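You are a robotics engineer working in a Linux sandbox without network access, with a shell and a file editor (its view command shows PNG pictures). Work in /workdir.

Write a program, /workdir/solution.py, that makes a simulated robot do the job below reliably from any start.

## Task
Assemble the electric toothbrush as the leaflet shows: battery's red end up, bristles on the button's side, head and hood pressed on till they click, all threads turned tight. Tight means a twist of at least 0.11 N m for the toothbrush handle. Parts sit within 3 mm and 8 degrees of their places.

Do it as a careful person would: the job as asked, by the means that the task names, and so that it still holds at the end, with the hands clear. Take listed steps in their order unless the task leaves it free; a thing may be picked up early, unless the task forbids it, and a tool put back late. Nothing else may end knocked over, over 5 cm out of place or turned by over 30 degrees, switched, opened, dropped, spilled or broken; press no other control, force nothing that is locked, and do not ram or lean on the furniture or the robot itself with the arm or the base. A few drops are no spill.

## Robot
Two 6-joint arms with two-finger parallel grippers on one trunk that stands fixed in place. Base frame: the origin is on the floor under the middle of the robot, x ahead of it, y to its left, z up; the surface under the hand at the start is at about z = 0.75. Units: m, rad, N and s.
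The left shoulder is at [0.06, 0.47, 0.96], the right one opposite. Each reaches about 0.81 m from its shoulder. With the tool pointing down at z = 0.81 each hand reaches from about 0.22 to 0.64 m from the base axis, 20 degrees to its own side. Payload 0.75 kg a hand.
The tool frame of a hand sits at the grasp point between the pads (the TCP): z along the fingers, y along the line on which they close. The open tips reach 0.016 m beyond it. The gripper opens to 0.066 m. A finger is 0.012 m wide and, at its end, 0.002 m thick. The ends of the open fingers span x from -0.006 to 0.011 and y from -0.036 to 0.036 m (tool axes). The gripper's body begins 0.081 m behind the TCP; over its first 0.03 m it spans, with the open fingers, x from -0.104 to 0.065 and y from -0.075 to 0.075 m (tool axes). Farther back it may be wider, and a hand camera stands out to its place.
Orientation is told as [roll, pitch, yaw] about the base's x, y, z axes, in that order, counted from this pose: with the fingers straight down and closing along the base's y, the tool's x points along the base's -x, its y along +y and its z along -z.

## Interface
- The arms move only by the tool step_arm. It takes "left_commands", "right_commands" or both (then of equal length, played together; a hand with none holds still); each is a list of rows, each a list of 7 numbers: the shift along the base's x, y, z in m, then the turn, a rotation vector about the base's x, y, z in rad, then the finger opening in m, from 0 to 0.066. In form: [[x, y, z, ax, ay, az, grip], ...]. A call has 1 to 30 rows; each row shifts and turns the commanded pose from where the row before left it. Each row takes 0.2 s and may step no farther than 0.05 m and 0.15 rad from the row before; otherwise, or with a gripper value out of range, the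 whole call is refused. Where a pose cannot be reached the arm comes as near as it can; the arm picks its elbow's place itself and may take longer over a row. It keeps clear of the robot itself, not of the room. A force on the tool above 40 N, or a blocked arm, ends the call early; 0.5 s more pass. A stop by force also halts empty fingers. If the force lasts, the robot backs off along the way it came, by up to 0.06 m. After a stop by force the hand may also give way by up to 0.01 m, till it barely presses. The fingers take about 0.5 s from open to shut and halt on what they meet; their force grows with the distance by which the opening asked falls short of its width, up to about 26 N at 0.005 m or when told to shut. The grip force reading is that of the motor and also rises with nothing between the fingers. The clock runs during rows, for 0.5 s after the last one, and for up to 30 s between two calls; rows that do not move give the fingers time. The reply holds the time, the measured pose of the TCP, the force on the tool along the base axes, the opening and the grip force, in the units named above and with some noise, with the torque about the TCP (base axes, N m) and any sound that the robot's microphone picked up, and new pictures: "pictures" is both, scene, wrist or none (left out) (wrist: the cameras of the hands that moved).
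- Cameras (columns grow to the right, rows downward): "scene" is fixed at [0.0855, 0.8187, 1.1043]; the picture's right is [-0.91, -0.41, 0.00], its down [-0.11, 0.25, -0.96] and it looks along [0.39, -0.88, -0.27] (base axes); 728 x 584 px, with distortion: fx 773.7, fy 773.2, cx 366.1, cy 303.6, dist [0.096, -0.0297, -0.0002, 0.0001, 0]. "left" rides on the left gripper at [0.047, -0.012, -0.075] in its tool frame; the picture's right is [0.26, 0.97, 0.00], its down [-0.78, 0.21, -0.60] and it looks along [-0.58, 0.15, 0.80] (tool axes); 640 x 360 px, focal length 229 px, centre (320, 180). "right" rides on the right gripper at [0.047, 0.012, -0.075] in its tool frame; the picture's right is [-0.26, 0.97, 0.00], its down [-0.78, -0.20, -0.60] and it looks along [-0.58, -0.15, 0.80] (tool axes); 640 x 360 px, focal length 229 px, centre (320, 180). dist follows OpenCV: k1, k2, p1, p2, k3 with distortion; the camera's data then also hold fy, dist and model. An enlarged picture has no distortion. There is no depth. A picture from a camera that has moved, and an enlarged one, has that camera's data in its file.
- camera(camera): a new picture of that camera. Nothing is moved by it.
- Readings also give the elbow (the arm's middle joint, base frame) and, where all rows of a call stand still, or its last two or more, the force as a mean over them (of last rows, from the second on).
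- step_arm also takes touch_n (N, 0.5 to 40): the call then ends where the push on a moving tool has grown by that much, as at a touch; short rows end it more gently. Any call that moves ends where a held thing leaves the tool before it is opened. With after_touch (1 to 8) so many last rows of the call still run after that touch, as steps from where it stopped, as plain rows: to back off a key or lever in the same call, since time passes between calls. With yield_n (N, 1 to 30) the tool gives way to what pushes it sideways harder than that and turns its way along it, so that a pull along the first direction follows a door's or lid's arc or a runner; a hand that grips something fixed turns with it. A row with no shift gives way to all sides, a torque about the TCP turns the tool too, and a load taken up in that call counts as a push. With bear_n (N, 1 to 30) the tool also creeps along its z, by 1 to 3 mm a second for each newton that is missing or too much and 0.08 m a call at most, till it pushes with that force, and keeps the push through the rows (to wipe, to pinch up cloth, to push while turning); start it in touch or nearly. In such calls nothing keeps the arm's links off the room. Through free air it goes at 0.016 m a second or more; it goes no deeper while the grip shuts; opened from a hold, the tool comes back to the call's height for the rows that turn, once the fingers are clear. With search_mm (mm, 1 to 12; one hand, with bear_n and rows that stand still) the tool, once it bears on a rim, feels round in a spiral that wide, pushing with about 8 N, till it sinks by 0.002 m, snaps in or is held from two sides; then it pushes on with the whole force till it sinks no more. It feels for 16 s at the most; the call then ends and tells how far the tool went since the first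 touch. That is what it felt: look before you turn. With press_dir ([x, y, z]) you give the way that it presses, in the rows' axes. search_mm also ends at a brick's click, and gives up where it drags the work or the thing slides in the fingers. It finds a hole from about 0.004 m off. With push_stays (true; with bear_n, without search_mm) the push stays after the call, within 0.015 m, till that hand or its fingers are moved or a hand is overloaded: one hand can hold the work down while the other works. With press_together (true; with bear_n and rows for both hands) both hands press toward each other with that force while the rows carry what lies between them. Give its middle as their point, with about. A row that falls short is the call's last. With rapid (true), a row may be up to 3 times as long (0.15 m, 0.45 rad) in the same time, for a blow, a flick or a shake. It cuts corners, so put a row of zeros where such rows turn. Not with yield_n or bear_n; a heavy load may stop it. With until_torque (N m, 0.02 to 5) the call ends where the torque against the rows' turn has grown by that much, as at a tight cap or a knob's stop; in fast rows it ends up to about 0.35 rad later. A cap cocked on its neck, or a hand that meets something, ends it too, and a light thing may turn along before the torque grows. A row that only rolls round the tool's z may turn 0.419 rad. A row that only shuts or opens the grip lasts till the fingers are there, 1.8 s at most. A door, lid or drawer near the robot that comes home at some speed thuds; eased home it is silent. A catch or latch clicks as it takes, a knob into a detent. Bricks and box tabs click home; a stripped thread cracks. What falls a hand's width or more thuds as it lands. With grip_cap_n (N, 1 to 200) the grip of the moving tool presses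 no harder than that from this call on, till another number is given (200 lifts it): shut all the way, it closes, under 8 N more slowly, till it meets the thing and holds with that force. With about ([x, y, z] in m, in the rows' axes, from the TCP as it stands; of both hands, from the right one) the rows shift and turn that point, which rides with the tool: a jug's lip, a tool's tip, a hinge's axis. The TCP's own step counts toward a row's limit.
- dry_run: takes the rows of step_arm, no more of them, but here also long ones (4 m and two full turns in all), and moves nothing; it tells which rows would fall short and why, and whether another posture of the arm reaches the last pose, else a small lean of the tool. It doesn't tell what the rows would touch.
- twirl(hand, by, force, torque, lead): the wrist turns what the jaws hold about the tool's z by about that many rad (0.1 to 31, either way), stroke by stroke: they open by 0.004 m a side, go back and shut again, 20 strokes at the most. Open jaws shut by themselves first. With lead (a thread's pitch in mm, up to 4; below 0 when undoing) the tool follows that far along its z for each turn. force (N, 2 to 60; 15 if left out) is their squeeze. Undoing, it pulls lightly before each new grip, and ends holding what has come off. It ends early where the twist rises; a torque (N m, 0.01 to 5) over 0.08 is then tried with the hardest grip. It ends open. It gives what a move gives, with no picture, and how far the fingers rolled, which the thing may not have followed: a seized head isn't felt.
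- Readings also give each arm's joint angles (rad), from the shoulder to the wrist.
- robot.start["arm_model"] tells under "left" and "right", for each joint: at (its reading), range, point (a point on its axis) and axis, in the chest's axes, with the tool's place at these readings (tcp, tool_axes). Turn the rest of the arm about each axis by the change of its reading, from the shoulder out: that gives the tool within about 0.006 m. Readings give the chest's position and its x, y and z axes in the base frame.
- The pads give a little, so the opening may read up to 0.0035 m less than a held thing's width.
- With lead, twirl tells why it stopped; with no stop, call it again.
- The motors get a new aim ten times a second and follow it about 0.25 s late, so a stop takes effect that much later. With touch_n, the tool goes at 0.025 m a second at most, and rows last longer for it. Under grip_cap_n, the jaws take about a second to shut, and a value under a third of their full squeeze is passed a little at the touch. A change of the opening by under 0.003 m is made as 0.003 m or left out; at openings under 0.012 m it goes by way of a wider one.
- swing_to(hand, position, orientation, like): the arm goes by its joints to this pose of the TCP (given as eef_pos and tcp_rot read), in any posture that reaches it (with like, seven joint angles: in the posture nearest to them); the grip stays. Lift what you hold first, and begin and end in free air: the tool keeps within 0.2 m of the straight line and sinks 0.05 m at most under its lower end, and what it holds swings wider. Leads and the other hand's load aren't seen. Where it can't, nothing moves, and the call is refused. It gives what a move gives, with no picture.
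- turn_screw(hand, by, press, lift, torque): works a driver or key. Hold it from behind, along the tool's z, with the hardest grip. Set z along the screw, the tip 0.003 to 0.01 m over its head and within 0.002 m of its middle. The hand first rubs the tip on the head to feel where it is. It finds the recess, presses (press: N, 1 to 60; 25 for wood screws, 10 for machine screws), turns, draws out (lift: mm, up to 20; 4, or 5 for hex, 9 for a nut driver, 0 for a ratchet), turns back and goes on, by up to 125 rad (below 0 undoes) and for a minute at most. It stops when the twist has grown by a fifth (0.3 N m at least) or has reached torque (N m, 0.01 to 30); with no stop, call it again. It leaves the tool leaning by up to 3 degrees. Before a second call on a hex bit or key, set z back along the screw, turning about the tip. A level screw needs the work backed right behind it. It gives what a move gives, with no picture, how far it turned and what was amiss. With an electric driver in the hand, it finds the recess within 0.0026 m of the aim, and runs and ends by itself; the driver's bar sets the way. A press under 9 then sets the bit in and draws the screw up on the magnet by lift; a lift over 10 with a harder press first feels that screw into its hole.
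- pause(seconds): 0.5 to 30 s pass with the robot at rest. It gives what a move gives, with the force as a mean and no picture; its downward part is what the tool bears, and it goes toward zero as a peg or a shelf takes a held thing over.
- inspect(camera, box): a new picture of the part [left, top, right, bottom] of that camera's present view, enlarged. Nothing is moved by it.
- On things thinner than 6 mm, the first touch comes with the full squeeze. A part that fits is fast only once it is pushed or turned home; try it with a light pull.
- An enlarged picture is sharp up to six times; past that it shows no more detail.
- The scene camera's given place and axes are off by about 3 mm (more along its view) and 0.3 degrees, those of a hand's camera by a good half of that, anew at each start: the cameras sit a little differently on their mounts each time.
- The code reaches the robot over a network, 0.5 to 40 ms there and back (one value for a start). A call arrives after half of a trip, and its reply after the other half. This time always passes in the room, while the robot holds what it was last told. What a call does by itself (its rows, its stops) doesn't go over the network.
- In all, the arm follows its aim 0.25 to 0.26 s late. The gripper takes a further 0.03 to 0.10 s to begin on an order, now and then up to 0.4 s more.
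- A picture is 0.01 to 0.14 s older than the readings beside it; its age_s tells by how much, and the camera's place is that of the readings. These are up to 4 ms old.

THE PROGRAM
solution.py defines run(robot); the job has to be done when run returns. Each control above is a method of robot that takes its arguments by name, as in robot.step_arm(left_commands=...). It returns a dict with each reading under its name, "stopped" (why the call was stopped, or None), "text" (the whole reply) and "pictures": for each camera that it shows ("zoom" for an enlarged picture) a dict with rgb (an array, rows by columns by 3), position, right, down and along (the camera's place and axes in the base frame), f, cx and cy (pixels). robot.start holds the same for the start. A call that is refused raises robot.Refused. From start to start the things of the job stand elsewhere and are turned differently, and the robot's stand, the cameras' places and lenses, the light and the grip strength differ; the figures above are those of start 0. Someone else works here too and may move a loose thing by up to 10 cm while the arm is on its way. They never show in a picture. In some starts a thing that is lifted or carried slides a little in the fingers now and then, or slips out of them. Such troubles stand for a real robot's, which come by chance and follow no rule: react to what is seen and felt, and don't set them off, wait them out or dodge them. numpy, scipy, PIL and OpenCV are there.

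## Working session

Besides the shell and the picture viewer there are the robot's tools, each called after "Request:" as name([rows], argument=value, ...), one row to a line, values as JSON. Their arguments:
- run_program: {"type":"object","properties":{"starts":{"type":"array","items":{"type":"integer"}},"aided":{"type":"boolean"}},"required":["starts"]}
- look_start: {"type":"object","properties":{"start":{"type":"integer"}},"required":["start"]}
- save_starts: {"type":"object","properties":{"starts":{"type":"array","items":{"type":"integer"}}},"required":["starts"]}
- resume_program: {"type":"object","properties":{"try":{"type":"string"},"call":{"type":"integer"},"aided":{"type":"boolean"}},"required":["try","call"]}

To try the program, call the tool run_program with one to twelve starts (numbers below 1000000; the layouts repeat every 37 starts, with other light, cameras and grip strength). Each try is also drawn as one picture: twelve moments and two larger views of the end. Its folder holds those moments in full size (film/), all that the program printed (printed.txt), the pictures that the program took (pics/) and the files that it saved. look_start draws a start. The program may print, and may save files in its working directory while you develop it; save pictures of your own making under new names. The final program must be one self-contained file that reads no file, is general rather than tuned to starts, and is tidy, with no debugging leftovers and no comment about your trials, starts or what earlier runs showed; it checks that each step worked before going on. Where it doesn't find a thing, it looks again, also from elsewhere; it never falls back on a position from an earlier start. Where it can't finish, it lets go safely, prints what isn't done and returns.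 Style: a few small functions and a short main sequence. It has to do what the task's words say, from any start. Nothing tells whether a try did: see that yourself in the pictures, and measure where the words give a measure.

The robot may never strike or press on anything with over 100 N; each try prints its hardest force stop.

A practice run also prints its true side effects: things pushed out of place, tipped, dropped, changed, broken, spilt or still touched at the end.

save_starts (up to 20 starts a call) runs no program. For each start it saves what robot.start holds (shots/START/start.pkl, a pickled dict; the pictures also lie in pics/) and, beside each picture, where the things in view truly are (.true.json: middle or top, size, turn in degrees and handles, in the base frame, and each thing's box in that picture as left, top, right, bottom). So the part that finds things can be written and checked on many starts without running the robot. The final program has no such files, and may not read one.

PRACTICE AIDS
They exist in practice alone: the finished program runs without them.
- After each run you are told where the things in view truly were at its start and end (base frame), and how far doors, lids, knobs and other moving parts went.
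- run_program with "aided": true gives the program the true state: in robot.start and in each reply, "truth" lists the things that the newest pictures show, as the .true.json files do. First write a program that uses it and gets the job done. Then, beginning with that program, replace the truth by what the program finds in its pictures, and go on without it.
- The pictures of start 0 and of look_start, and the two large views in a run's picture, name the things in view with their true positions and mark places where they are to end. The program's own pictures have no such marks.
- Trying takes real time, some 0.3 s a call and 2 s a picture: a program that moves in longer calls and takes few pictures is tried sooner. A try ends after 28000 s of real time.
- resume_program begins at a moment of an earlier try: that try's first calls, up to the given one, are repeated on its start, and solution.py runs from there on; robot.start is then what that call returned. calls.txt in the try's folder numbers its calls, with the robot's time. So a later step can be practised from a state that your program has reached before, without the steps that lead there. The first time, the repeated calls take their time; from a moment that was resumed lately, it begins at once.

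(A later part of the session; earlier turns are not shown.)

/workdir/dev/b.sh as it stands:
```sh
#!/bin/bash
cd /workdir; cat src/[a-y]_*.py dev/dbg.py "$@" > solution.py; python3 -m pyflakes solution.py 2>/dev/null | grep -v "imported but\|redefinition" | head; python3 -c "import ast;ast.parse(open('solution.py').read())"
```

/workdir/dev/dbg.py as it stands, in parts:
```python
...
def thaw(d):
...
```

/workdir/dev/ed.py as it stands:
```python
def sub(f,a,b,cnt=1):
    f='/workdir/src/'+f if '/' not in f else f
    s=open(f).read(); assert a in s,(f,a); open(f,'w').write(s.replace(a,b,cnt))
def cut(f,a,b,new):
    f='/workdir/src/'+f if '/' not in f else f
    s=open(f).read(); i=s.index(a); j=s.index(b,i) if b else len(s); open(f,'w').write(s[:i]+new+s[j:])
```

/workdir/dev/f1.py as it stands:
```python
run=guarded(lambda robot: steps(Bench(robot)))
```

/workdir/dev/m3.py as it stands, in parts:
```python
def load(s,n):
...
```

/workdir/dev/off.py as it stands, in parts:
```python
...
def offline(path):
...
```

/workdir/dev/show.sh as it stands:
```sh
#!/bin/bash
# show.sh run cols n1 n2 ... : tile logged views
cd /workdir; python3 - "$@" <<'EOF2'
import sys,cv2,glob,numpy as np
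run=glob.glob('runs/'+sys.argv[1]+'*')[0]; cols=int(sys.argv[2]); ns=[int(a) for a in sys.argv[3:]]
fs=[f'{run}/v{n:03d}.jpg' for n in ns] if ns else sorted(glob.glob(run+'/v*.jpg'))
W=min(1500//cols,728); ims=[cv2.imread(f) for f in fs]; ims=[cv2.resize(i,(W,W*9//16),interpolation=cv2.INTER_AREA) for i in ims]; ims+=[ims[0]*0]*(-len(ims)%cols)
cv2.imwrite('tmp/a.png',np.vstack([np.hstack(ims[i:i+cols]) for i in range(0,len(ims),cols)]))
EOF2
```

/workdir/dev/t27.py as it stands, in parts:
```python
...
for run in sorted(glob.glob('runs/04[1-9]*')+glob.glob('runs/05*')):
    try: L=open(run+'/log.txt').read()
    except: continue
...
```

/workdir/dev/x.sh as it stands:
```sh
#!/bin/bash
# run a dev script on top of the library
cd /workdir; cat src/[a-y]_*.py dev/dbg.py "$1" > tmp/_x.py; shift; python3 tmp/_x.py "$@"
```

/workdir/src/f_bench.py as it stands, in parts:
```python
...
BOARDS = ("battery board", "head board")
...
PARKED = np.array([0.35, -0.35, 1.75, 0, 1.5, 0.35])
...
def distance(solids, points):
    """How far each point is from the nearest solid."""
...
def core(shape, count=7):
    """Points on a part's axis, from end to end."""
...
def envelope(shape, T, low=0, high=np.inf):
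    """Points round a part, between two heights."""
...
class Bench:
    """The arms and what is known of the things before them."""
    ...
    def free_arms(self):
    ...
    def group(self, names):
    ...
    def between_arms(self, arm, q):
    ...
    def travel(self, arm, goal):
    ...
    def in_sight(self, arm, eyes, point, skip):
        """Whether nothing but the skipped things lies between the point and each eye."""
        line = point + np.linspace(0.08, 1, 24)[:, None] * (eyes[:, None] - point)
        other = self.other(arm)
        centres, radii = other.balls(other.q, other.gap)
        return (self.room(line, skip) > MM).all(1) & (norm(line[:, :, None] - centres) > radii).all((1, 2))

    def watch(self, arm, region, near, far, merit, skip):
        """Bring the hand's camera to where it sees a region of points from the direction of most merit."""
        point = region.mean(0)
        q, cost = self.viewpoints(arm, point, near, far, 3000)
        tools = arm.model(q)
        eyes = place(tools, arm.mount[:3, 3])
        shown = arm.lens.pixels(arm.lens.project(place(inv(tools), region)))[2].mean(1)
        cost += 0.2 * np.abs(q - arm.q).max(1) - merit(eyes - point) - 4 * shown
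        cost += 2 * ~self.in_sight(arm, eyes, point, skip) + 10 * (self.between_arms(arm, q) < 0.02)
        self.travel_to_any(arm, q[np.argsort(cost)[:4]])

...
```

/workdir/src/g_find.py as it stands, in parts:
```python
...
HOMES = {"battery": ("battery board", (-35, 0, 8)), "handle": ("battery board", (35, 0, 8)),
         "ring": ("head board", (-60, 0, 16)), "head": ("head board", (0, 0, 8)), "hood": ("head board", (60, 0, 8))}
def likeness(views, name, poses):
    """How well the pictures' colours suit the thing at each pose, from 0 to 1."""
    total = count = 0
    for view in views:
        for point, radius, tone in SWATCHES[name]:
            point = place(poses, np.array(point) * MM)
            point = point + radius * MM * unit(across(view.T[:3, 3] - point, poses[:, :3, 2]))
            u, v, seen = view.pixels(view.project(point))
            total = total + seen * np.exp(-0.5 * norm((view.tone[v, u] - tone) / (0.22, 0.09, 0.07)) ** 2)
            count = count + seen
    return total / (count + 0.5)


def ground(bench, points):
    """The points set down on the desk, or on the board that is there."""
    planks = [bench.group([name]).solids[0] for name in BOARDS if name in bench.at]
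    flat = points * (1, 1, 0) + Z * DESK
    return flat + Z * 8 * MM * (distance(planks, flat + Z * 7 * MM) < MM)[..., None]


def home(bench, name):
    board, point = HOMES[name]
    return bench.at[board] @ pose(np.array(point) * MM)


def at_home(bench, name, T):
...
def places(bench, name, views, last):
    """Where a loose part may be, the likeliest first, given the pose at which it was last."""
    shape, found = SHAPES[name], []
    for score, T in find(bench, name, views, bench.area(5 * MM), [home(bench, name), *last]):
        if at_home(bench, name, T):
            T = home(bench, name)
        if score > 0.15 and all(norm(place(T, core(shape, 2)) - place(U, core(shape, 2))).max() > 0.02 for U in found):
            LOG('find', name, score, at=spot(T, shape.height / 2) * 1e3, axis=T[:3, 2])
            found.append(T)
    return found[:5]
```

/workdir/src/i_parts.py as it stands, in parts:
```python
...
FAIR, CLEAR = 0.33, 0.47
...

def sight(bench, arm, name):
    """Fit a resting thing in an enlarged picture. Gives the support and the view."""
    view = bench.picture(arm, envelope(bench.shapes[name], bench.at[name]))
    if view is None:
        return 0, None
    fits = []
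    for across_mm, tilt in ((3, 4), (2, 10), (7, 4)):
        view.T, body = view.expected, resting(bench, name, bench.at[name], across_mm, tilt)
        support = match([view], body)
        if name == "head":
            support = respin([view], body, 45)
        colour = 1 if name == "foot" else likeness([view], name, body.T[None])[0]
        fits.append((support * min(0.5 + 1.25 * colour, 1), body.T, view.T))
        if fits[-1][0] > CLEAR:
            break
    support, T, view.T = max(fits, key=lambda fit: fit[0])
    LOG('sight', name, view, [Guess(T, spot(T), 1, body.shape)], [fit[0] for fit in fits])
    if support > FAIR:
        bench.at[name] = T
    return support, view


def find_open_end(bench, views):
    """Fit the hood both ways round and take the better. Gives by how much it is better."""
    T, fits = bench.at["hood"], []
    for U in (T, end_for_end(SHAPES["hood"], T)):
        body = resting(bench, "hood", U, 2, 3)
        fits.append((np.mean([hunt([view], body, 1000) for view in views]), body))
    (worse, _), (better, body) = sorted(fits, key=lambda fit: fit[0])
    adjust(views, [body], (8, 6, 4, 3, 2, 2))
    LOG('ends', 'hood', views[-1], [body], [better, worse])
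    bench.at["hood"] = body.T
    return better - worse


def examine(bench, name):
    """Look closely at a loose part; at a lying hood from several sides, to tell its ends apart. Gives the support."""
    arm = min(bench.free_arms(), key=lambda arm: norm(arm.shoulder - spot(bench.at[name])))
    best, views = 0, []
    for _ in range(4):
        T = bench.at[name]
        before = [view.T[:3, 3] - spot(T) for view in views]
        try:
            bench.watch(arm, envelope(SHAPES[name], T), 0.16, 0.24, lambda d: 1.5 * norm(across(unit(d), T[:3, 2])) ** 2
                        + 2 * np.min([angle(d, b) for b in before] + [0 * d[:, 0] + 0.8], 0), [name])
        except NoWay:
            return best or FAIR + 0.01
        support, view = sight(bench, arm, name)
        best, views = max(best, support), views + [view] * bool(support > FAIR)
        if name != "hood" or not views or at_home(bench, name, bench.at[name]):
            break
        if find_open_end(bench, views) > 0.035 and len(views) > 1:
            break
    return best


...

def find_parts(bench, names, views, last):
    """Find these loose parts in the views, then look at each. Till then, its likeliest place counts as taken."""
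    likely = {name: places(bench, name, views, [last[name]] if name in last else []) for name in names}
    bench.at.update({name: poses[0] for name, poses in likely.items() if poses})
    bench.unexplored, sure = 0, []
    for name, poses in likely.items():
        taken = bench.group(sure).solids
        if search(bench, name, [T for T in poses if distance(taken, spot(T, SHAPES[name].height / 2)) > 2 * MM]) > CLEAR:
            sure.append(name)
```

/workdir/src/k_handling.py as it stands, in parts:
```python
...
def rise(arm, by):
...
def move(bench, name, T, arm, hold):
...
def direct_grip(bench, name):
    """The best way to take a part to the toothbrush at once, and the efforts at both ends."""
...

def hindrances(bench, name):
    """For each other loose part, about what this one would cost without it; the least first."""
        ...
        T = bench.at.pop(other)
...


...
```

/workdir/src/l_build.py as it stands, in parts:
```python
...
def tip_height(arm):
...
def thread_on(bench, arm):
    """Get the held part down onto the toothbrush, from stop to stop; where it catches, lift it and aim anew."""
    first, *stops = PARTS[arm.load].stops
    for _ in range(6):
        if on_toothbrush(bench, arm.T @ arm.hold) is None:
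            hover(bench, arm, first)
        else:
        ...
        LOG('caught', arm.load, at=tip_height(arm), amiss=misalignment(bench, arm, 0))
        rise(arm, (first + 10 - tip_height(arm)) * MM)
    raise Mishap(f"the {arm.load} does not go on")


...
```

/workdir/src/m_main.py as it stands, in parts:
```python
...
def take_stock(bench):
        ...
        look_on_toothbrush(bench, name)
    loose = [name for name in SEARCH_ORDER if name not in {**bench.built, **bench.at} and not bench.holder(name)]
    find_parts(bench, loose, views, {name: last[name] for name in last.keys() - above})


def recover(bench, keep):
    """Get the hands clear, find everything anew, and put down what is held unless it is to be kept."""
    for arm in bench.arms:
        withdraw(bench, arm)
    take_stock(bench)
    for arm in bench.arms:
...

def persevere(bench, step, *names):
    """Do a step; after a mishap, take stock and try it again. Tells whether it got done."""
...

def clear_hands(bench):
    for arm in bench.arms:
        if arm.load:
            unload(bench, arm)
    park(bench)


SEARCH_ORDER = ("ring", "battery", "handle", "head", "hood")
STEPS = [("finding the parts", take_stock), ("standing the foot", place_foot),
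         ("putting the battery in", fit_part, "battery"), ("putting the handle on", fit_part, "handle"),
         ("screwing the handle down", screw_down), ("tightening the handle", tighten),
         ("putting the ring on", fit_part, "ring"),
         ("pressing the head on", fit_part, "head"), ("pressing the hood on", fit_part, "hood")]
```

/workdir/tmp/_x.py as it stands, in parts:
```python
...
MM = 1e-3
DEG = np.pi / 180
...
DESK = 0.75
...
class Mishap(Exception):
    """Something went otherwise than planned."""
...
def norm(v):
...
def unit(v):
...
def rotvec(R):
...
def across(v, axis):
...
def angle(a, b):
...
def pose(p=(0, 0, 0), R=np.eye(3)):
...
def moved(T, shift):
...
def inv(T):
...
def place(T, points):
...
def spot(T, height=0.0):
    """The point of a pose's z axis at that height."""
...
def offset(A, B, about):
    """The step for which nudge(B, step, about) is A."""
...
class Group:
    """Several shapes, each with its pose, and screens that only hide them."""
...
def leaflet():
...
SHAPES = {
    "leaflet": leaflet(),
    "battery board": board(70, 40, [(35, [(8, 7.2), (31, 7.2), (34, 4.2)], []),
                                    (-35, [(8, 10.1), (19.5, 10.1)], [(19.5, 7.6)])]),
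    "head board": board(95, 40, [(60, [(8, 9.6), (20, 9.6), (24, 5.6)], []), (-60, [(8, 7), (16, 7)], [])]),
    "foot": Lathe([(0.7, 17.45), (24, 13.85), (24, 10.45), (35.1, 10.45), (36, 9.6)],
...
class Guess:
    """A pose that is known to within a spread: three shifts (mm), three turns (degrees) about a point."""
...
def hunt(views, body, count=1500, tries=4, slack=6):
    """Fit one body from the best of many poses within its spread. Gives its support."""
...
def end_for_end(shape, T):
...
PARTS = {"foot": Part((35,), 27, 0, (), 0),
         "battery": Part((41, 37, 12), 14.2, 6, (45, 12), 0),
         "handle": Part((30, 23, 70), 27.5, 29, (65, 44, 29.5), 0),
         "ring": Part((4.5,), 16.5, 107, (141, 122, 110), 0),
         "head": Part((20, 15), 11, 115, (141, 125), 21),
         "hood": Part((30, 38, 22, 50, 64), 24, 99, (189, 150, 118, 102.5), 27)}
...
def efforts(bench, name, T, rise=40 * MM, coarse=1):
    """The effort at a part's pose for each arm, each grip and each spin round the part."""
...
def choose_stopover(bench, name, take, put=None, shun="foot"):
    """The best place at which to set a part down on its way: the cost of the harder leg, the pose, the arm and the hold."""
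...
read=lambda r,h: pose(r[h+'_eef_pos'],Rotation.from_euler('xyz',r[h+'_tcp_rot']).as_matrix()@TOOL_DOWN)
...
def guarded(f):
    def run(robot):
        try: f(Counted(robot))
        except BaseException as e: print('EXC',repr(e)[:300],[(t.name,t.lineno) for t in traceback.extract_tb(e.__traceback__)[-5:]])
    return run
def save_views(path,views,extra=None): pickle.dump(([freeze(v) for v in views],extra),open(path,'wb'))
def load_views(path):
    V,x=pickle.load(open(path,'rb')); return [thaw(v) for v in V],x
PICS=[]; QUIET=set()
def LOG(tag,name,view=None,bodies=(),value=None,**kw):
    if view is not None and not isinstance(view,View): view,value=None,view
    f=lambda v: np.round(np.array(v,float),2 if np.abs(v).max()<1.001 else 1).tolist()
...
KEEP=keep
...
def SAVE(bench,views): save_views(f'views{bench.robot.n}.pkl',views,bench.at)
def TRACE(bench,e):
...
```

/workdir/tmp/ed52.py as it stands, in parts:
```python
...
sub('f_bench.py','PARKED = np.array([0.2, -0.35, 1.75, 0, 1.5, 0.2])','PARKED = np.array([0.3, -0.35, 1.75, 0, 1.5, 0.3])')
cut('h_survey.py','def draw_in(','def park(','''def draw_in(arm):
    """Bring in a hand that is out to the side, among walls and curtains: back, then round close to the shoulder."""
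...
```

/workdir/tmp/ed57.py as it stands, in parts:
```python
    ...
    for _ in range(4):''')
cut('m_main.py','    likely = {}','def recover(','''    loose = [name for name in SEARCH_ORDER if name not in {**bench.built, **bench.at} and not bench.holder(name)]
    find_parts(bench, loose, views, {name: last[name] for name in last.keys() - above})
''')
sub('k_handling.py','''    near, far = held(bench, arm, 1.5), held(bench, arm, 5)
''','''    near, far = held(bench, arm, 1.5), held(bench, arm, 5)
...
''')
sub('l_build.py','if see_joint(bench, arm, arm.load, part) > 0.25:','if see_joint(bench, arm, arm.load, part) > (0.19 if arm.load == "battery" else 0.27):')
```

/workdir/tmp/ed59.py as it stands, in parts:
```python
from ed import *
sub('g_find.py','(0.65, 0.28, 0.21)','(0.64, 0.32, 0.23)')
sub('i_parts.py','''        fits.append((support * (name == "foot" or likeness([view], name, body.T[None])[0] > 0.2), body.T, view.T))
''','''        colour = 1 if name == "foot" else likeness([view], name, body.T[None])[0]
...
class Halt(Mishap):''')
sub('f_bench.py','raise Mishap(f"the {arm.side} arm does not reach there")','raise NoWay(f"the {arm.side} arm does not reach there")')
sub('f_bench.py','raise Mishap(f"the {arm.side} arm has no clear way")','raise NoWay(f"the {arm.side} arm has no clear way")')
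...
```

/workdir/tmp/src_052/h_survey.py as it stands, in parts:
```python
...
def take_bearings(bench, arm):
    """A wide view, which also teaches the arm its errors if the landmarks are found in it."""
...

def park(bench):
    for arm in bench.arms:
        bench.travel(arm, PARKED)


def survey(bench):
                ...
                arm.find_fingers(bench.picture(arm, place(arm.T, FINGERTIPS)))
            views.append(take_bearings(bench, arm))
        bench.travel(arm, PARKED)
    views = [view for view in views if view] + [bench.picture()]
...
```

```bash
cd /workdir && cat > dev/t32.py <<'EOF'
D=pickle.load(open('tmp/hoods.pkl','rb'))
bad={('053_125',43),('053_125',45),('053_125',47),('053_125',49),('053_125',13),('052_152',5),('052_152',7),('052_152',9)}
D=[x for x in D if (x[0],x[1]) not in bad and x[0] not in('042_82','052_152')]
class Glass(Lathe):
    def hides(s,p,e): return np.zeros(p.shape[:2],bool)
P=[(0,12),(82.4,12),(84,10.5)]
def glass(rims,inner=True):
    m=[(Glass(P,rims,1.4),pose())]
    if inner: m.append((Glass([(0.7,10.15),(81.8,10.15)],np.zeros((0,2)),1.4),pose()))
    return Group(m,84,12)
R0=[(0,12),(82.35,12),(84,10.5)]
MOD={'A':SHAPES['hood'],'B':glass(R0+[(0.7,10.15),(81.8,10.15)]),'C':glass(R0+[(0.3,10.15)],False),'D':glass(R0,False)}
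out=[]
for run,n,d,T in D[int(sys.argv[1])::2]:
    row={}
    for mode in (0,1):
        v=thaw(d)
        if mode:
            v.tone[...,1:]=cv2.GaussianBlur(v.tone[...,1:],(0,0),2)*.6; v.grain=max(float(np.median(norm(np.abs(np.diff(cv2.blur(v.tone,(1,5)),axis=1)))))*2.5,.001)
        for k,fit in MOD.items():
            r=[]
            for U in (T,end_for_end(fit,T)):
                body=Guess(U,spot(U,.042),(1,1,1.5,2,2,2),fit); r.append(hunt([v],body,300,2,4))
            row[k+str(mode)]=r
    e=place(inv(T),v.T[:3,3]); out.append((run,n,T,row,[np.degrees(np.arctan2(e[2]-z*MM,norm(e[:2]))) for z in(0,84)]))
pickle.dump(out,open(f'tmp/ends{sys.argv[1]}.pkl','wb'))
EOF
cat src/[a-y]_*.py dev/dbg.py dev/t32.py > tmp/_y.py; time (OMP_NUM_THREADS=1 python3 tmp/_y.py 0 & OMP_NUM_THREADS=1 python3 tmp/_y.py 1; wait); dev/x.sh dev/t30.py | cut -c1-170
```

```text
041_37 11 [0.032 0.038 0.048 0.041 0.059 0.044 0.042 0.038] [-0.121 -0.099 -0.004 -0.038 -0.083 -0.032 -0.036 -0.087]
041_38 2 [0.086 0.077 0.052 0.091 0.131 0.093 0.059 0.087] [0.068 0.042 0.034 0.062 0.114 0.06  0.048 0.062]
041_47 10 [0.057 0.038 0.028 0.046 0.046 0.049 0.035 0.067] [-0.043  0.008 -0.089 -0.051 -0.079  0.022 -0.074  0.019]
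041_48 9 [0.032 0.067 0.037 0.048 0.054 0.04  0.04  0.056] [-0.014 -0.022 -0.026 -0.005 -0.02  -0.075 -0.051 -0.03 ]
041_49 6 [0.078 0.061 0.071 0.09  0.109 0.088 0.074 0.091] [ 0.014  0.042  0.037  0.056  0.058  0.038 -0.006  0.061]
042_48 3 [0.067 0.043 0.065 0.082 0.045 0.076 0.036 0.109] [0.035 0.029 0.046 0.045 0.012 0.032 0.014 0.052]
042_49 4 [0.088 0.07  0.085 0.124 0.104 0.075 0.104 0.059] [ 0.071 -0.021  0.036  0.068  0.078  0.051  0.044  0.048]
042_49 3 [0.092 0.031 0.107 0.078 0.148 0.075 0.069 0.082] [ 0.018 -0.014 -0.016  0.001  0.     0.015 -0.064  0.003]
042_75 10 [0.064 0.078 0.08  0.076 0.067 0.058 0.073 0.071] [ 0.013  0.017  0.016  0.016  0.041  0.013 -0.008  0.048]
042_75 7 [ 0.053  0.033 -0.025  0.051  0.056  0.043  0.02   0.06 ] [ 0.041 -0.018 -0.135  0.012  0.039 -0.033 -0.061  0.029]
049_113 10 [0.094 0.073 0.057 0.081 0.08  0.084 0.066 0.08 ] [0.058 0.019 0.003 0.023 0.046 0.02  0.016 0.02 ]
049_114 5 [0.077 0.045 0.053 0.062 0.06  0.054 0.038 0.049] [ 0.061 -0.007 -0.022  0.007 -0.032  0.004 -0.006  0.003]
049_117 10 [0.098 0.077 0.081 0.085 0.097 0.078 0.095 0.102] [0.021 0.016 0.03  0.019 0.021 0.016 0.024 0.053]
049_152 6 [0.103 0.1   0.096 0.106 0.09  0.086 0.084 0.114] [ 0.056  0.044  0.027  0.065 -0.004  0.048  0.02   0.068]
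050_113 2 [0.075 0.041 0.062 0.051 0.069 0.038 0.045 0.049] [0.052 0.007 0.01  0.043 0.063 0.01  0.041 0.045]
052_117 5 [0.097 0.05  0.113 0.06  0.086 0.05  0.102 0.083] [ 0.05  -0.006  0.077  0.008  0.053 -0.009  0.08   0.018]
052_120 6 [0.105 0.082 0.067 0.086 0.084 0.081 0.054 0.077] [ 0.051  0.051  0.03   0.016  0.04   0.014 -0.054  0.007]
053_124 3 [ 0.061  0.003 -0.001  0.049  0.06   0.027  0.025  0.067] [ 0.039 -0.036 -0.044  0.023  0.023  0.02   0.023  0.035]
053_125 12 [0.007 0.027 0.01  0.02  0.002 0.031 0.009 0.012] [-0.012 -0.006 -0.033 -0.005 -0.079 -0.068 -0.024 -0.041]
053_125 2 [ 0.043  0.038  0.012  0.069  0.005  0.034 -0.002  0.044] [ 0.017 -0.025  0.001  0.017 -0.01   0.013 -0.004  0.01 ]
053_126 3 [0.091 0.063 0.069 0.093 0.08  0.05  0.031 0.085] [ 0.03   0.019  0.038  0.06   0.029  0.023 -0.004  0.058]
053_127 7 [0.099 0.048 0.073 0.064 0.062 0.044 0.07  0.063] [ 0.042 -0.028 -0.014  0.012 -0.025 -0.003 -0.041 -0.013]
053_127 8 [0.032 0.034 0.012 0.051 0.031 0.049 0.025 0.048] [ 0.016 -0.008 -0.033  0.027  0.011 -0.008 -0.024 -0.006]
['A0', 'B0', 'C0', 'D0', 'A1', 'B1', 'C1', 'D1'] 
mean [0.065 0.054 0.051 0.065 0.065 0.057 0.052 0.066] 
sd [0.047 0.047 0.052 0.044 0.053 0.044 0.053 0.046] 
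wrong [10 12 19  8 14  8 25  8] 144
0 5 56 [0.061 0.047 0.051 0.068 0.062 0.064 0.047 0.061] [ 4  8  9  2  4  2 12  4]
5 10 56 [0.067 0.061 0.051 0.061 0.06  0.055 0.053 0.065] [4 1 6 3 7 3 9 3]
10 20 32 [0.071 0.055 0.053 0.065 0.08  0.049 0.061 0.076] [2 3 4 3 3 3 4 1]
20 90 0 [nan nan nan nan nan nan nan nan] [0 0 0 0 0 0 0 0]
real	1m33.814s
user	2m54.701s
sys	0m4.550s
/workdir/tmp/_x.py:2374: RuntimeWarning: Mean of empty slice.
  for lo,hi in((0,5),(5,10),(10,20),(20,90)): k=(A>=lo)&(A<hi); print(lo,hi,k.sum(),M[k].mean(0),(M[k]<=0).sum(0))
numpy/_core/_methods.py:136: RuntimeWarning: invalid value encountered in divide
  ret = um.true_divide(
```

```bash
cd /workdir && grep -H "caught" runs/04[1-9]*/log.txt runs/05*/log.txt | sed 's/runs\///; s/\/log.txt//; s/_start/_/' | cut -c1-100 | awk '{printf "%s | ", $0; if (NR%2==0) print ""}'; echo; grep -n "MISHAP\|TRUTH" runs/053_start125/log.txt | cut -c1-250
```

```text
041_45:- caught ring at=127.1 | 041_45:- caught ring at=127.3 | 
041_45:- caught head at=121.9 | 042_48:- caught hood at=104.6 | 
042_48:- caught hood at=129.9 | 042_48:- caught hood at=185.9 | 
042_75:- caught battery at=36.3 | 042_75:- caught battery at=36.2 | 
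042_75:- caught battery at=36.2 | 042_75:- caught battery at=36.3 | 
053_126:- caught head at=158.7 amiss=[1.9,0.7] | 
61:   TRUTH finding the parts foot[405,171,768]y-82t0 battery[402,329,757]y-99t90 ring[339,91,770]y-81t0 handle[457,385,763]y176t92 head[348,32,790]y-81t0 hood[438,-43,762]y153t90
65:   TRUTH standing the foot foot[405,171,768]y-82t0 battery[402,329,757]y-99t90 ring[339,91,770]y-81t0 handle[457,385,763]y176t92 head[348,32,790]y-81t0 hood[438,-43,762]y153t90
107:   MISHAP @195 Mishap('the battery cannot be brought to the toothbrush') fit_part:2121 fetch:2088 plan_grip:1750
108:   TRUTH mishap foot[405,171,768]y-82t0 battery[402,329,757]y-99t90 ring[339,91,770]y-81t0 handle[343,227,763]y-155t92 head[348,32,790]y-81t0 hood[438,-43,762]y153t90
208:   MISHAP @383 Mishap('the battery cannot be brought to the toothbrush') fit_part:2121 fetch:2088 plan_grip:1750
209:   TRUTH mishap foot[405,171,768]y-82t0 battery[417,301,757]y150t90 ring[339,91,770]y-81t0 handle[337,200,763]y127t92 head[348,32,790]y-81t0 hood[438,-43,762]y153t90
289:   TRUTH putting the battery in foot[405,171,768]y-83t0 battery[405,171,781]y-92t0 ring[339,91,770]y-81t0 handle[337,200,763]y127t92 head[348,32,790]y-81t0 hood[438,-43,762]y153t90
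317:   TRUTH putting the handle on foot[405,170,768]y-82t0 battery[405,170,781]y-92t0 ring[339,91,770]y-81t0 handle[405,170,833]y148t0 head[348,32,790]y-81t0 hood[438,-43,762]y153t90
342:   TRUTH screwing the handle down foot[401,174,768]y166t0 battery[401,174,781]y156t0 ring[339,91,770]y-81t0 handle[401,174,828]y53t0 head[348,32,790]y-81t0 hood[438,-43,762]y153t90
362:   TRUTH tightening the handle foot[403,170,768]y117t0 battery[403,170,781]y107t0 ring[339,91,770]y-81t0 handle[403,170,828]y-7t0 head[348,32,790]y-81t0 hood[438,-43,762]y153t90
389:   TRUTH putting the ring on foot[403,170,768]y117t0 battery[403,170,781]y107t0 ring[403,170,861]y-53t0 handle[403,170,828]y-7t0 head[348,32,790]y-81t0 hood[438,-43,762]y153t90
447:   TRUTH pressing the head on foot[400,167,768]y-4t0 battery[401,167,781]y-13t0 ring[400,167,861]y-173t0 handle[400,167,828]y-127t0 head[400,167,897]y-126t0 hood[438,-43,762]y153t90
```

```bash
cd /workdir && tail -n +448 runs/053_start125/log.txt | awk '!/joint/ || /change/' | cut -c1-200
```

```text
   [s8 @923 t=472 803MB]
- grip hood cost=2.8 tilt=90.0 left=1.0 take=0.1
139 sight hood [0.49]
   adv 9.3/1.2 8.7/2.4 6.0/2.2 2.4/1.3 -1.1/2.3
   adv 4.8/2.0 4.3/1.1 2.3/0.2 -0.7/0.5
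- grasp hood miss=[-0.55,0.34,0.51] turn=[0.56,0.13,0.02]
- gap hood gap=22.7 force=25.8
   [hood_held @941 t=476 803MB]
- refused left q=[0.8,0.4,1.6,-0.3,0.3,-0.5] to=[0.5,-0.2,2.3,-0.8,-0.8,0.6]
140 load hood 0.73 change=[-0.6,0.9,-0.9,2.1,0.6,-0.1]
   [hood_brought @951 t=478 803MB]
142 joint hood [0.56, 0.49] change=[-0.04,-0.09,0.27,0.06,0.06,0.0] off=[0.8,0.7,208.4] tilt=[0.9,-2.0] spin=142.6
   adv 7.7/1.4 3.3/1.0 1.0/1.1 -1.4/0.9
   adv 5.1/1.2 2.3/1.2 -0.9/1.2
144 joint hood [0.54, 0.5] change=[0.29,-0.17,0.5,0.09,0.0,0.0] off=[-1.7,2.2,188.6] tilt=[0.69,-0.14] spin=142.6
   adv 36.0/1.4 36.8/1.5 37.7/1.7 37.6/1.7 37.4/1.2 37.0/0.4 34.3/0.5 30.5/0.8 28.3/1.2 26.8/1.2 26.1/1.0 22.8/1.3 22.5/0.8 20.2/0.7 17.9/1.0 15.7/1.1 13.1/0.5 10.0/0.3 6.9/0.5 6.0/0.5 2.4/0.5 -0.1/0.
146 joint hood [0.57, 0.5] change=[0.03,-0.14,0.01,0.05,0.14,-0.0] off=[-2.1,1.8,150.1] tilt=[0.77,0.03] spin=142.5
   adv 32.4/1.1 32.5/1.0 28.6/0.9 26.7/0.5 24.5/0.6 21.6/0.2 18.6/0.3 16.8/0.2 15.0/0.7 12.4/0.4 9.8/0.5 7.3/0.1 5.1/0.4
```

```bash
cd /workdir && cp -r src tmp/src_053 && cat > tmp/ed60.py <<'EOF'
from ed import *
cut('g_find.py','def ground(bench','def home(','''def ground(bench, points, margin=MM):
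    """The points set down on the desk, or on the board that is within a margin of them."""
    planks = [bench.group([name]).solids[0] for name in BOARDS if name in bench.at]
    flat = points * (1, 1, 0) + Z * DESK
    return flat + Z * 8 * MM * (distance(planks, flat + Z * 4 * MM) < margin)[..., None]


def gap_below(bench, name, T):
    """How far a part that lies at T is above the desk or the board that it should rest on."""
    below = ground(bench, place(T, core(SHAPES[name], 25)), -3.5 * MM)
    return distance(Group([(SHAPES[name], T)]).solids, below).min() * (abs(T[2, 2]) < 0.9)


def possible(bench, name, T):
    """Whether a part at T would neither float nor be sunk in the desk or the leaflet."""
    room = distance(bench.group(["leaflet"]).solids, place(T, core(SHAPES[name]))).min()
    return abs(gap_below(bench, name, T)) < 9 * MM and room > SHAPES[name].radius - 6 * MM


''')
sub('g_find.py','''        if score > 0.15 and all(norm(place(T, core(shape, 2)) - place(U, core(shape, 2))).max() > 0.02 for U in found):
''','''        new = all(norm(place(T, core(shape, 2)) - place(U, core(shape, 2))).max() > 0.02 for U in found)
        if score > 0.15 and new and possible(bench, name, T):
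''')
sub('i_parts.py','''def sight(bench, arm, name):''','''def note_pose(bench, name, T, views):
    """Note where a part is; one that lies is set on the ground, and the views that show it are shifted with it."""
    drop = -Z * np.clip(gap_below(bench, name, T), -6 * MM, 6 * MM)
    LOG('drop', name, drop[2] * 1e3)
    bench.at[name] = moved(T, drop)
    for view in views:
        view.T = moved(view.T, drop)


def sight(bench, arm, name):''')
sub('i_parts.py','''        colour = 1 if name == "foot" else likeness([view], name, body.T[None])[0]
''','''        colour = 1 if name == "foot" else likeness([view], name, body.T[None])[0] * possible(bench, name, body.T)
''')
sub('i_parts.py','''    if support > FAIR:
        bench.at[name] = T
''','''    if support > FAIR:
        note_pose(bench, name, T, [view])
''')
sub('i_parts.py','''    bench.at["hood"] = body.T
''','''    note_pose(bench, "hood", body.T, views)
''')
cut('i_parts.py','def examine(','def find_parts(','''def look_round(bench, arm, name, count):
    """Sight a part from one side after another. Yields each support and view."""
    eyes = []

    def merit(d):
        novelty = np.min([angle(d, eye - spot(T)) for eye in eyes] + [0 * d[:, 0] + 0.8], 0)
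        return 1.5 * norm(across(unit(d), T[:3, 2])) ** 2 + 2 * unit(d)[:, 2] * (T[2, 2] > 0.9) + 2 * novelty

    for _ in range(count):
        T = bench.at[name]
        bench.watch(arm, envelope(SHAPES[name], T), 0.15, 0.23, merit, [name])
        eyes.append(spot(arm.T @ arm.mount))
        yield sight(bench, arm, name)


def examine(bench, name):
    """Look closely at a loose part: again if it is unclear, and till the hood's ends are told apart. Gives the support."""
    arm = min(bench.free_arms(), key=lambda arm: norm(arm.shoulder - spot(bench.at[name])))
    supports, views = [], []
    with contextlib.suppress(NoWay):
        for support, view in look_round(bench, arm, name, 5):
            supports, views = supports + [support], views + [view] * bool(support > FAIR)
            if name == "hood" and views and not at_home(bench, name, bench.at[name]):
                if find_open_end(bench, views) * len(views) > 0.1 and len(views) > 1:
                    break
            elif support > CLEAR or len(supports) > 1:
                break
    return max(supports, default=FAIR + 0.01)


def search(bench, name, poses):
    """Examine these places till one clearly shows the part; else take the best, if it is fair. Gives the support."""
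    best, found = FAIR, {}
    bench.at.pop(name, None)
    for bench.at[name] in poses:
        support, T = examine(bench, name), bench.at.pop(name)
        if support > best + 0.04 * len(found):
            best, found = support, {name: T}
        if best > CLEAR:
            break
    bench.at.update(found)
    return best


''')
sub('f_bench.py','''        """Whether nothing but the skipped things lies between the point and each eye."""''','''        """How clear the line from the point to each eye is of all but the skipped things, from 0 to 1."""''')
sub('f_bench.py','''        return (self.room(line, skip) > MM).all(1) & (norm(line[:, :, None] - centres) > radii).all((1, 2))''',
'''        clear = np.clip(self.room(line, skip).min(1) / (8 * MM), 0, 1)
        return clear * (norm(line[:, :, None] - centres) > radii).all((1, 2))''')
sub('f_bench.py','''cost += 2 * ~self.in_sight(arm, eyes, point, skip) + 10''','''cost += 10''')
sub('f_bench.py','''(self.between_arms(arm, q) < 0.02)
''','''(self.between_arms(arm, q) < 0.02) - 2 * self.in_sight(arm, eyes, point, skip)
''')
cut('k_handling.py','def hindrances(',None,'''def hindrances(bench, name, others):
    """For each of the other parts that is near, about what this one would cost without it."""
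    axis = place(bench.at[name], core(SHAPES[name]))
    for other in sorted(others):
        apart = distance(bench.group([other]).solids, axis).min()
        T = bench.at.pop(other)
        (cost, _, _), take, _ = direct_grip(bench, name)
        bench.at[other] = T
        yield min(cost + 0.5, take.min() + 7 + 20 * apart, 12 + 20 * apart if apart < 0.08 else np.inf), other


def improve(bench, name, cost, take, put, others):
    """Move a part that is hard to get, or one of the others that hinders it. Gives the one moved, if any was worth it."""
    detour, *way_round = choose_stopover(bench, name, take, put)
    for promise, other in sorted([(detour + 2 * (name == "head"), name), *hindrances(bench, name, others)]):
        if promise < cost - 1.5:
            first, *how = (detour, *way_round) if other == name else choose_stopover(
                bench, other, efforts(bench, other, bench.at[other]), shun=name)
            if np.isfinite(first):
                move(bench, other, *how)
                return other


def plan_grip(bench, name):
    """The arm and the hold that take a part to the toothbrush; things are moved first where there is no good one."""
    if name not in bench.at:
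        raise Mishap(f"the {name} is not to be found")
    changes = []
    while True:
        (cost, arm, hold), take, put = direct_grip(bench, name)
        LOG('grip', name, cost=min(cost, 99), tilt=np.arctan2(-hold[0, 2], -hold[2, 2]) / DEG, left=arm.mirror < 0, take=min(take.min(), 99))
        if cost < 4.5 or len(changes) == 3 or None in changes:
            break
        changes.append(improve(bench, name, cost, take, put, set(bench.at) & set(HOMES) - {name, *changes}))
    if np.isinf(cost):
        raise Mishap(f"the {name} cannot be brought to the toothbrush")
    return arm, hold
''')
sub('l_build.py','''    for view in views:
        LOG('joint', name, view, [part, base], supports, **({} if view is views[0] else dict(change=offset(part.T, part.expected, part.about) * np.repeat([1e3, 1 / DEG], 3), off=(spot(part.T) - spot(base.T)) * 1e3, tilt=part.T[:2, 2] / DEG, spin=rotvec((inv(base.T) @ part.T)[:3, :3])[2] / DEG)))
''','''    LOG('joint', name, views[0], [part, base], supports)
    LOG('joint', name, views[1], [part, base], supports, change=offset(part.T, part.expected, part.about) * np.repeat([1e3, 1 / DEG], 3), off=(spot(part.T) - spot(base.T)) * 1e3, tilt=part.T[:2, 2] / DEG, spin=rotvec((inv(base.T) @ part.T)[:3, :3])[2] / DEG)
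''')
sub('l_build.py','''    first, *stops = PARTS[arm.load].stops
    for _ in range(6):
''','''    (first, *stops), caught = PARTS[arm.load].stops, []
    for _ in range(5):
''')
sub('l_build.py','''        rise(arm, (first + 10 - tip_height(arm)) * MM)
''','''        caught.append(tip_height(arm))
        rise(arm, (first + 10 - tip_height(arm)) * MM)
        if arm.load == "hood" and len(caught) > 1 and min(caught) > first - 14:
            arm.hold = end_for_end(SHAPES["hood"], arm.hold)
            raise Mishap("the hood seems to be upside down")
''')
cut('m_main.py','def clear_hands(','SEARCH_ORDER','''def clear_hands(bench):
    """Set down what is still held, and take the hands away from the work."""
    for arm in bench.arms:
        for step in (withdraw, unload, park_arm):
            with contextlib.suppress(Exception):
                if arm.load or step is not unload:
                    step(bench, arm)


''')
sub('h_survey.py','''def park(bench):
    for arm in bench.arms:
        bench.travel(arm, PARKED)
''','''def park(bench, arm):
    bench.travel(arm, PARKED)
''')
sub('h_survey.py','''        park(bench)
''','''        for arm in bench.arms:
            park(bench, arm)
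''')
sub('h_survey.py','''            views.append(take_bearings(bench, arm))
        bench.travel(arm, PARKED)''','''            views.append(take_bearings(bench, arm))
        park(bench, arm)''')
sub('m_main.py','park_arm','park')
open('src/m_main.py','a').write('''

def run(robot):
    bench = Bench(robot)
    left = list(STEPS)
    while left and persevere(bench, *left[0][1:]):
        del left[0]
    clear_hands(bench)
    print("Not done: " + ", ".join(step[0] for step in left) if left else "The toothbrush is assembled.")
''')
EOF
PYTHONPATH=dev python3 tmp/ed60.py && tail -32 src/m_main.py && cat > dev/final.sh <<'EOF'
#!/bin/bash
cd /workdir; cat src/[a-y]_*.py | grep -vE '^\s*(LOG|KEEP|SAVE|TRACE)\(' > ${1:-solution.py}; python3 -m pyflakes ${1:-solution.py}; python3 -c "import ast,sys;ast.parse(open('${1:-solution.py}').read())"; wc -l ${1:-solution.py}
EOF
chmod +x dev/final.sh; dev/final.sh tmp/final.py; python3 -m pyflakes --version; dev/b.sh dev/f1.py; cat dev/off.py | head -30
```

```text
            print(f"Giving up: {defeat}")
            break
        except Exception as mishap:
            TRACE(bench, mishap)
            print(f"Mishap: {mishap}")
    return False


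def clear_hands(bench):
    """Set down what is still held, and take the hands away from the work."""
    for arm in bench.arms:
        for step in (withdraw, unload, park):
                if arm.load or step is not unload:
                    step(bench, arm)


SEARCH_ORDER = ("ring", "battery", "handle", "head", "hood")
STEPS = [("finding the parts", take_stock), ("standing the foot", place_foot),
         ("putting the battery in", fit_part, "battery"), ("putting the handle on", fit_part, "handle"),
         ("screwing the handle down", screw_down), ("tightening the handle", tighten),
         ("putting the ring on", fit_part, "ring"),
         ("pressing the head on", fit_part, "head"), ("pressing the hood on", fit_part, "hood")]


def run(robot):
    bench = Bench(robot)
    left = list(STEPS)
    while left and persevere(bench, *left[0][1:]):
        del left[0]
    clear_hands(bench)
    print("Not done: " + ", ".join(step[0] for step in left) if left else "The toothbrush is assembled.")
2241 tmp/final.py
class R: Refused=KeyError
def offline(path):
    d=pickle.load(open(path,'rb')); r=R(); r.start={}
    for a in d['arms']:
        s=a['side']; T=a['reading']; r.start.update({s+'_eef_pos':T[:3,3],s+'_tcp_rot':Rotation.from_matrix(T[:3,:3]@TOOL_DOWN).as_euler('xyz'),s+'_joint angles':np.insert(a['q'],2,0),s+'_finger_gap':a['gap']})
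    return restore(r,path)
python3.13: No module named pyflakes
python3.13: No module named pyflakes
```

```bash
cd /workdir && cat > dev/lint.py <<'EOF'
import ast,sys,builtins,symtable
src=open(sys.argv[1]).read(); tree=ast.parse(src); top=symtable.symtable(src,'f','exec')
defined={s.get_name() for s in top.get_symbols() if s.is_assigned() or s.is_imported() or s.is_namespace()}
used=set()
def walk(t):
    for s in t.get_symbols():
        if s.is_referenced() and (s.is_global() or t is top):
            used.add(s.get_name())
            if s.get_name() not in defined and not hasattr(builtins,s.get_name()) and not s.is_assigned(): print('undefined',s.get_name(),'in',t.get_name())
    for c in t.get_children(): walk(c)
walk(top)
if len(sys.argv)>2:
    print('unused globals',defined-used)
    attrs={n.attr for n in ast.walk(tree) if isinstance(n,ast.Attribute) and isinstance(n.ctx,ast.Load)}
    for f in ast.walk(tree):
        if isinstance(f,ast.FunctionDef):
            st={n.id for n in ast.walk(f) if isinstance(n,ast.Name) and isinstance(n.ctx,ast.Store)}|{a.arg for a in f.args.args}; ld={n.id for n in ast.walk(f) if isinstance(n,ast.Name) and isinstance(n.ctx,ast.Load)}
            if st-ld-{'_','self'}: print('unused local',f.name,st-ld-{'_','self'})
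        if isinstance(f,ast.ClassDef):
            for m in f.body:
                if isinstance(m,ast.FunctionDef) and m.name not in attrs and m.name[0]!='_': print('unused method',m.name)
    print('unused attrs',{n.attr for n in ast.walk(tree) if isinstance(n,ast.Attribute) and isinstance(n.ctx,ast.Store)}-attrs)
    print('long',[i+1 for i,l in enumerate(src.split('\n')) if len(l)>120])
EOF
sed -i 's#python3 -m pyflakes ${1:-solution.py}#python3 dev/lint.py ${1:-solution.py} all#' dev/final.sh; sed -i 's#python3 -m pyflakes solution.py 2>/dev/null | grep -v "imported but\\|redefinition" | head#python3 dev/lint.py solution.py#' dev/b.sh; dev/final.sh tmp/final.py; dev/b.sh dev/f1.py
cat dev/off.py > dev/t33.py; cat >> dev/t33.py <<'EOF'

import os; os.chdir('/workdir/tmp')
for run in ('053_start125','053_start124','053_start126','053_start127','052_start117'):
    b=offline(f'/workdir/runs/{run}/keep_s2.pkl')
    print(run,{n:(round(gap_below(b,n,T)*1e3,1),bool(possible(b,n,T))) for n,T in b.at.items() if n in HOMES})
b=offline('/workdir/runs/053_start125/keep_s2.pkl'); print(list(hindrances(b,'battery',{'handle','hood'})))
note_pose(b,'battery',b.at['battery'],[]); print(direct_grip(b,'battery')[0][0])
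EOF
dev/x.sh dev/t33.py
```

```text
unused globals {'ORANGE', 'run', 'GLASS', 'WOOD'}
unused method ray
unused local hides {'eye'}
unused attrs set()
long [183, 584, 968, 1070, 1243, 1246, 1248, 1404, 1439, 1483, 1584, 1744, 2047, 2082, 2143]
2241 tmp/final.py
053_start125 {'ring': (np.float64(0.0), True), 'battery': (np.float64(-4.9), True), 'handle': (np.float64(-1.7), True), 'head': (np.float64(-0.0), True), 'hood': (np.float64(-3.9), True)}
053_start124 {'ring': (np.float64(0.0), True), 'battery': (np.float64(0.0), True), 'handle': (np.float64(9.0), True), 'head': (np.float64(-0.0), True), 'hood': (np.float64(-0.9), True)}
053_start126 {'ring': (np.float64(0.0), True), 'battery': (np.float64(0.0), True), 'handle': (np.float64(-0.2), True), 'head': (np.float64(-0.0), True), 'hood': (np.float64(0.3), True)}
053_start127 {'battery': (np.float64(-0.8), True), 'handle': (np.float64(8.8), True), 'head': (np.float64(-0.0), True), 'hood': (np.float64(9.7), False)}
052_start117 {'ring': (np.float64(0.0), True), 'battery': (np.float64(0.0), True), 'handle': (np.float64(0.9), True), 'head': (np.float64(-0.0), True), 'hood': (np.float64(1.1), True)}
[(np.float64(12.317684546933389), 'handle'), (np.float64(inf), 'hood')]
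inf
```

```bash
cd /workdir && for s in 124 125 127; do grep -m1 "TRUTH find" runs/053_start$s/log.txt | cut -c1-260; grep -m1 " AT " runs/053_start$s/log.txt;  grep -m14 "^- find" runs/053_start$s/log.txt | grep -E "handle|hood|battery" | head -8; done
```

```text
   TRUTH finding the parts foot[377,50,768]y-69t0 battery[347,276,783]y86t0 ring[373,-81,770]y-91t0 handle[371,219,771]y-41t92 head[371,-141,790]y-91t0 hood[356,-228,770]y38t90
   AT {'foot': [378, 55, 767], 'ring': [371, -76, 770], 'battery': [345, 283, 783], 'handle': [369, 225, 773], 'head': [373, -135, 790], 'hood': [357, -226, 769]}
- find battery 0.38 at=[345.4,281.9,782.8] axis=[-0.0,0.0,1.0]
- find battery 0.22 at=[488.9,234.0,753.4] axis=[-0.06,-1.0,0.01]
- find battery 0.21 at=[490.8,279.3,753.4] axis=[-0.08,-1.0,0.04]
- find battery 0.21 at=[488.3,249.5,754.7] axis=[0.04,1.0,0.01]
- find battery 0.19 at=[484.0,191.3,755.7] axis=[0.13,0.99,-0.05]
- find handle 0.36 at=[369.5,226.1,770.4] axis=[0.76,-0.65,-0.02]
- find handle 0.23 at=[349.7,241.8,772.4] axis=[-0.8,0.6,0.02]
- find handle 0.2 at=[356.3,249.6,770.4] axis=[-0.56,0.83,-0.09]
   TRUTH finding the parts foot[405,171,768]y-82t0 battery[402,329,757]y-99t90 ring[339,91,770]y-81t0 handle[457,385,763]y176t92 head[348,32,790]y-81t0 hood[438,-43,762]y153t90
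   AT {'foot': [405, 165, 768], 'ring': [338, 84, 770], 'battery': [400, 324, 753], 'handle': [455, 380, 762], 'head': [350, 24, 790], 'hood': [439, -49, 759]}
- find battery 0.54 at=[399.8,323.7,755.4] axis=[0.99,-0.14,-0.02]
- find battery 0.27 at=[398.9,323.9,755.5] axis=[-0.99,0.13,0.03]
- find battery 0.26 at=[435.3,320.7,759.1] axis=[-0.98,0.05,-0.21]
- find battery 0.17 at=[468.2,-130.6,753.2] axis=[0.0,1.0,0.05]
- find handle 0.44 at=[455.6,379.8,761.7] axis=[0.07,1.0,-0.03]
- find handle 0.34 at=[454.0,347.1,762.7] axis=[-0.04,-1.0,0.07]
- find handle 0.25 at=[444.9,-36.5,763.9] axis=[0.41,0.91,0.0]
- find handle 0.24 at=[441.1,322.5,757.4] axis=[-0.99,0.14,0.02]
   TRUTH finding the parts foot[484,-18,768]y-65t0 battery[421,225,757]y-99t90 ring[471,-127,770]y-90t0 handle[490,170,771]y-171t92 head[469,-187,790]y-90t0 hood[434,-180,770]y-54t90
   AT {'foot': [487, -24, 768], 'battery': [425, 221, 757], 'handle': [494, 166, 773], 'head': [473, -194, 790], 'hood': [436, -186, 772]}
- find battery 0.55 at=[425.3,220.3,756.0] axis=[-0.99,0.16,-0.0]
- find battery 0.26 at=[426.7,220.1,756.0] axis=[0.99,-0.15,-0.0]
- find battery 0.23 at=[566.7,-327.7,755.2] axis=[0.07,1.0,-0.02]
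- find battery 0.22 at=[611.5,-337.2,757.5] axis=[-0.16,0.98,0.08]
- find battery 0.22 at=[541.9,-354.1,759.5] axis=[1.0,0.02,-0.05]
- find battery 0.2 at=[567.9,-285.6,756.9] axis=[0.02,1.0,0.02]
- find battery 0.2 at=[567.5,-250.3,757.8] axis=[0.02,-1.0,-0.01]
- find battery 0.17 at=[641.9,-365.6,750.8] axis=[1.0,-0.05,-0.05]
```

```bash
cd /workdir && cat > tmp/ed61.py <<'EOF'
from ed import *
sub('g_find.py','''    planks = [bench.group([name]).solids[0] for name in BOARDS if name in bench.at]
    flat = points * (1, 1, 0) + Z * DESK
    return flat + Z * 8 * MM * (distance(planks, flat + Z * 4 * MM) < margin)[..., None]
''','''    planks = [(bench.at[name], SHAPES[name].solids[0][1] + Z, 0) for name in BOARDS if name in bench.at]
    return points * (1, 1, 0) + Z * (DESK + 8 * MM * (distance(planks, points) < margin)[..., None])
''')
EOF
PYTHONPATH=dev python3 tmp/ed61.py; cat >> dev/t33.py <<'EOF'
print(list(hindrances(b,'battery',{'handle','hood'})), efforts(b,'battery',b.at['battery']).min())
print(place(inv(b.at['battery board']),place(b.at['battery'],core(SHAPES['battery'],2)))*1e3)
del b.at['handle']; print(efforts(b,'battery',b.at['battery']).min(axis=(1,2)))
EOF
dev/x.sh dev/t33.py | sed 's/np.float64//g'; dev/show.sh 053_start125 3 1 2 3 4 5 6
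```

```text
053_start125 {'ring': ((0.0), True), 'battery': ((-4.9), True), 'handle': ((-1.7), True), 'head': ((-0.0), True), 'hood': ((-3.9), True)}
053_start124 {'ring': ((0.0), True), 'battery': ((-0.0), True), 'handle': ((1.0), True), 'head': ((-0.0), True), 'hood': ((-0.9), True)}
053_start126 {'ring': ((0.0), True), 'battery': ((0.0), True), 'handle': ((-0.2), True), 'head': ((-0.0), True), 'hood': ((0.3), True)}
053_start127 {'battery': ((-0.8), True), 'handle': ((0.8), True), 'head': ((-0.0), True), 'hood': ((9.7), False)}
052_start117 {'ring': ((0.0), True), 'battery': ((0.0), True), 'handle': ((0.9), True), 'head': ((-0.0), True), 'hood': ((1.1), True)}
[((12.317684546933389), 'handle'), ((inf), 'hood')]
inf
[((7.589017355259934), 'handle'), ((13.857209687856074), 'hood')] 0.2969285679510099
[[-0.787 39.702  7.901]
 [ 0.437 89.675  9.02 ]]
[0.297   inf]
```

```bash
cd /workdir && cat > tmp/ed62.py <<'EOF'
from ed import *
cut('g_find.py','def gap_below(','def possible(','''def gap_below(bench, name, T):
    """How far a part that lies at T is above what it should rest on; a doubt about a board's edge counts for it."""
    solids, axis = Group([(SHAPES[name], T)]).solids, place(T, core(SHAPES[name], 25))
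    least, most = (distance(solids, ground(bench, axis, margin * MM)).min() for margin in (4, -4))
    return np.clip(0, least, most) * (abs(T[2, 2]) < 0.9)


''')
EOF
PYTHONPATH=dev python3 tmp/ed62.py; dev/x.sh dev/t33.py | sed 's/np.float64//g' | head -5; dev/b.sh dev/f1.py
```

```text
053_start125 {'ring': ((0.0), True), 'battery': ((-4.9), True), 'handle': ((-1.7), True), 'head': ((-0.0), True), 'hood': ((-3.9), True)}
053_start124 {'ring': ((0.0), True), 'battery': ((-0.0), True), 'handle': ((1.0), True), 'head': ((-0.0), True), 'hood': ((-0.9), True)}
053_start126 {'ring': ((0.0), True), 'battery': ((0.0), True), 'handle': ((-0.2), True), 'head': ((-0.0), True), 'hood': ((0.3), True)}
053_start127 {'battery': ((-0.8), True), 'handle': ((0.8), True), 'head': ((-0.0), True), 'hood': ((1.7), True)}
052_start117 {'ring': ((0.0), True), 'battery': ((0.0), True), 'handle': ((0.9), True), 'head': ((-0.0), True), 'hood': ((1.1), True)}
```

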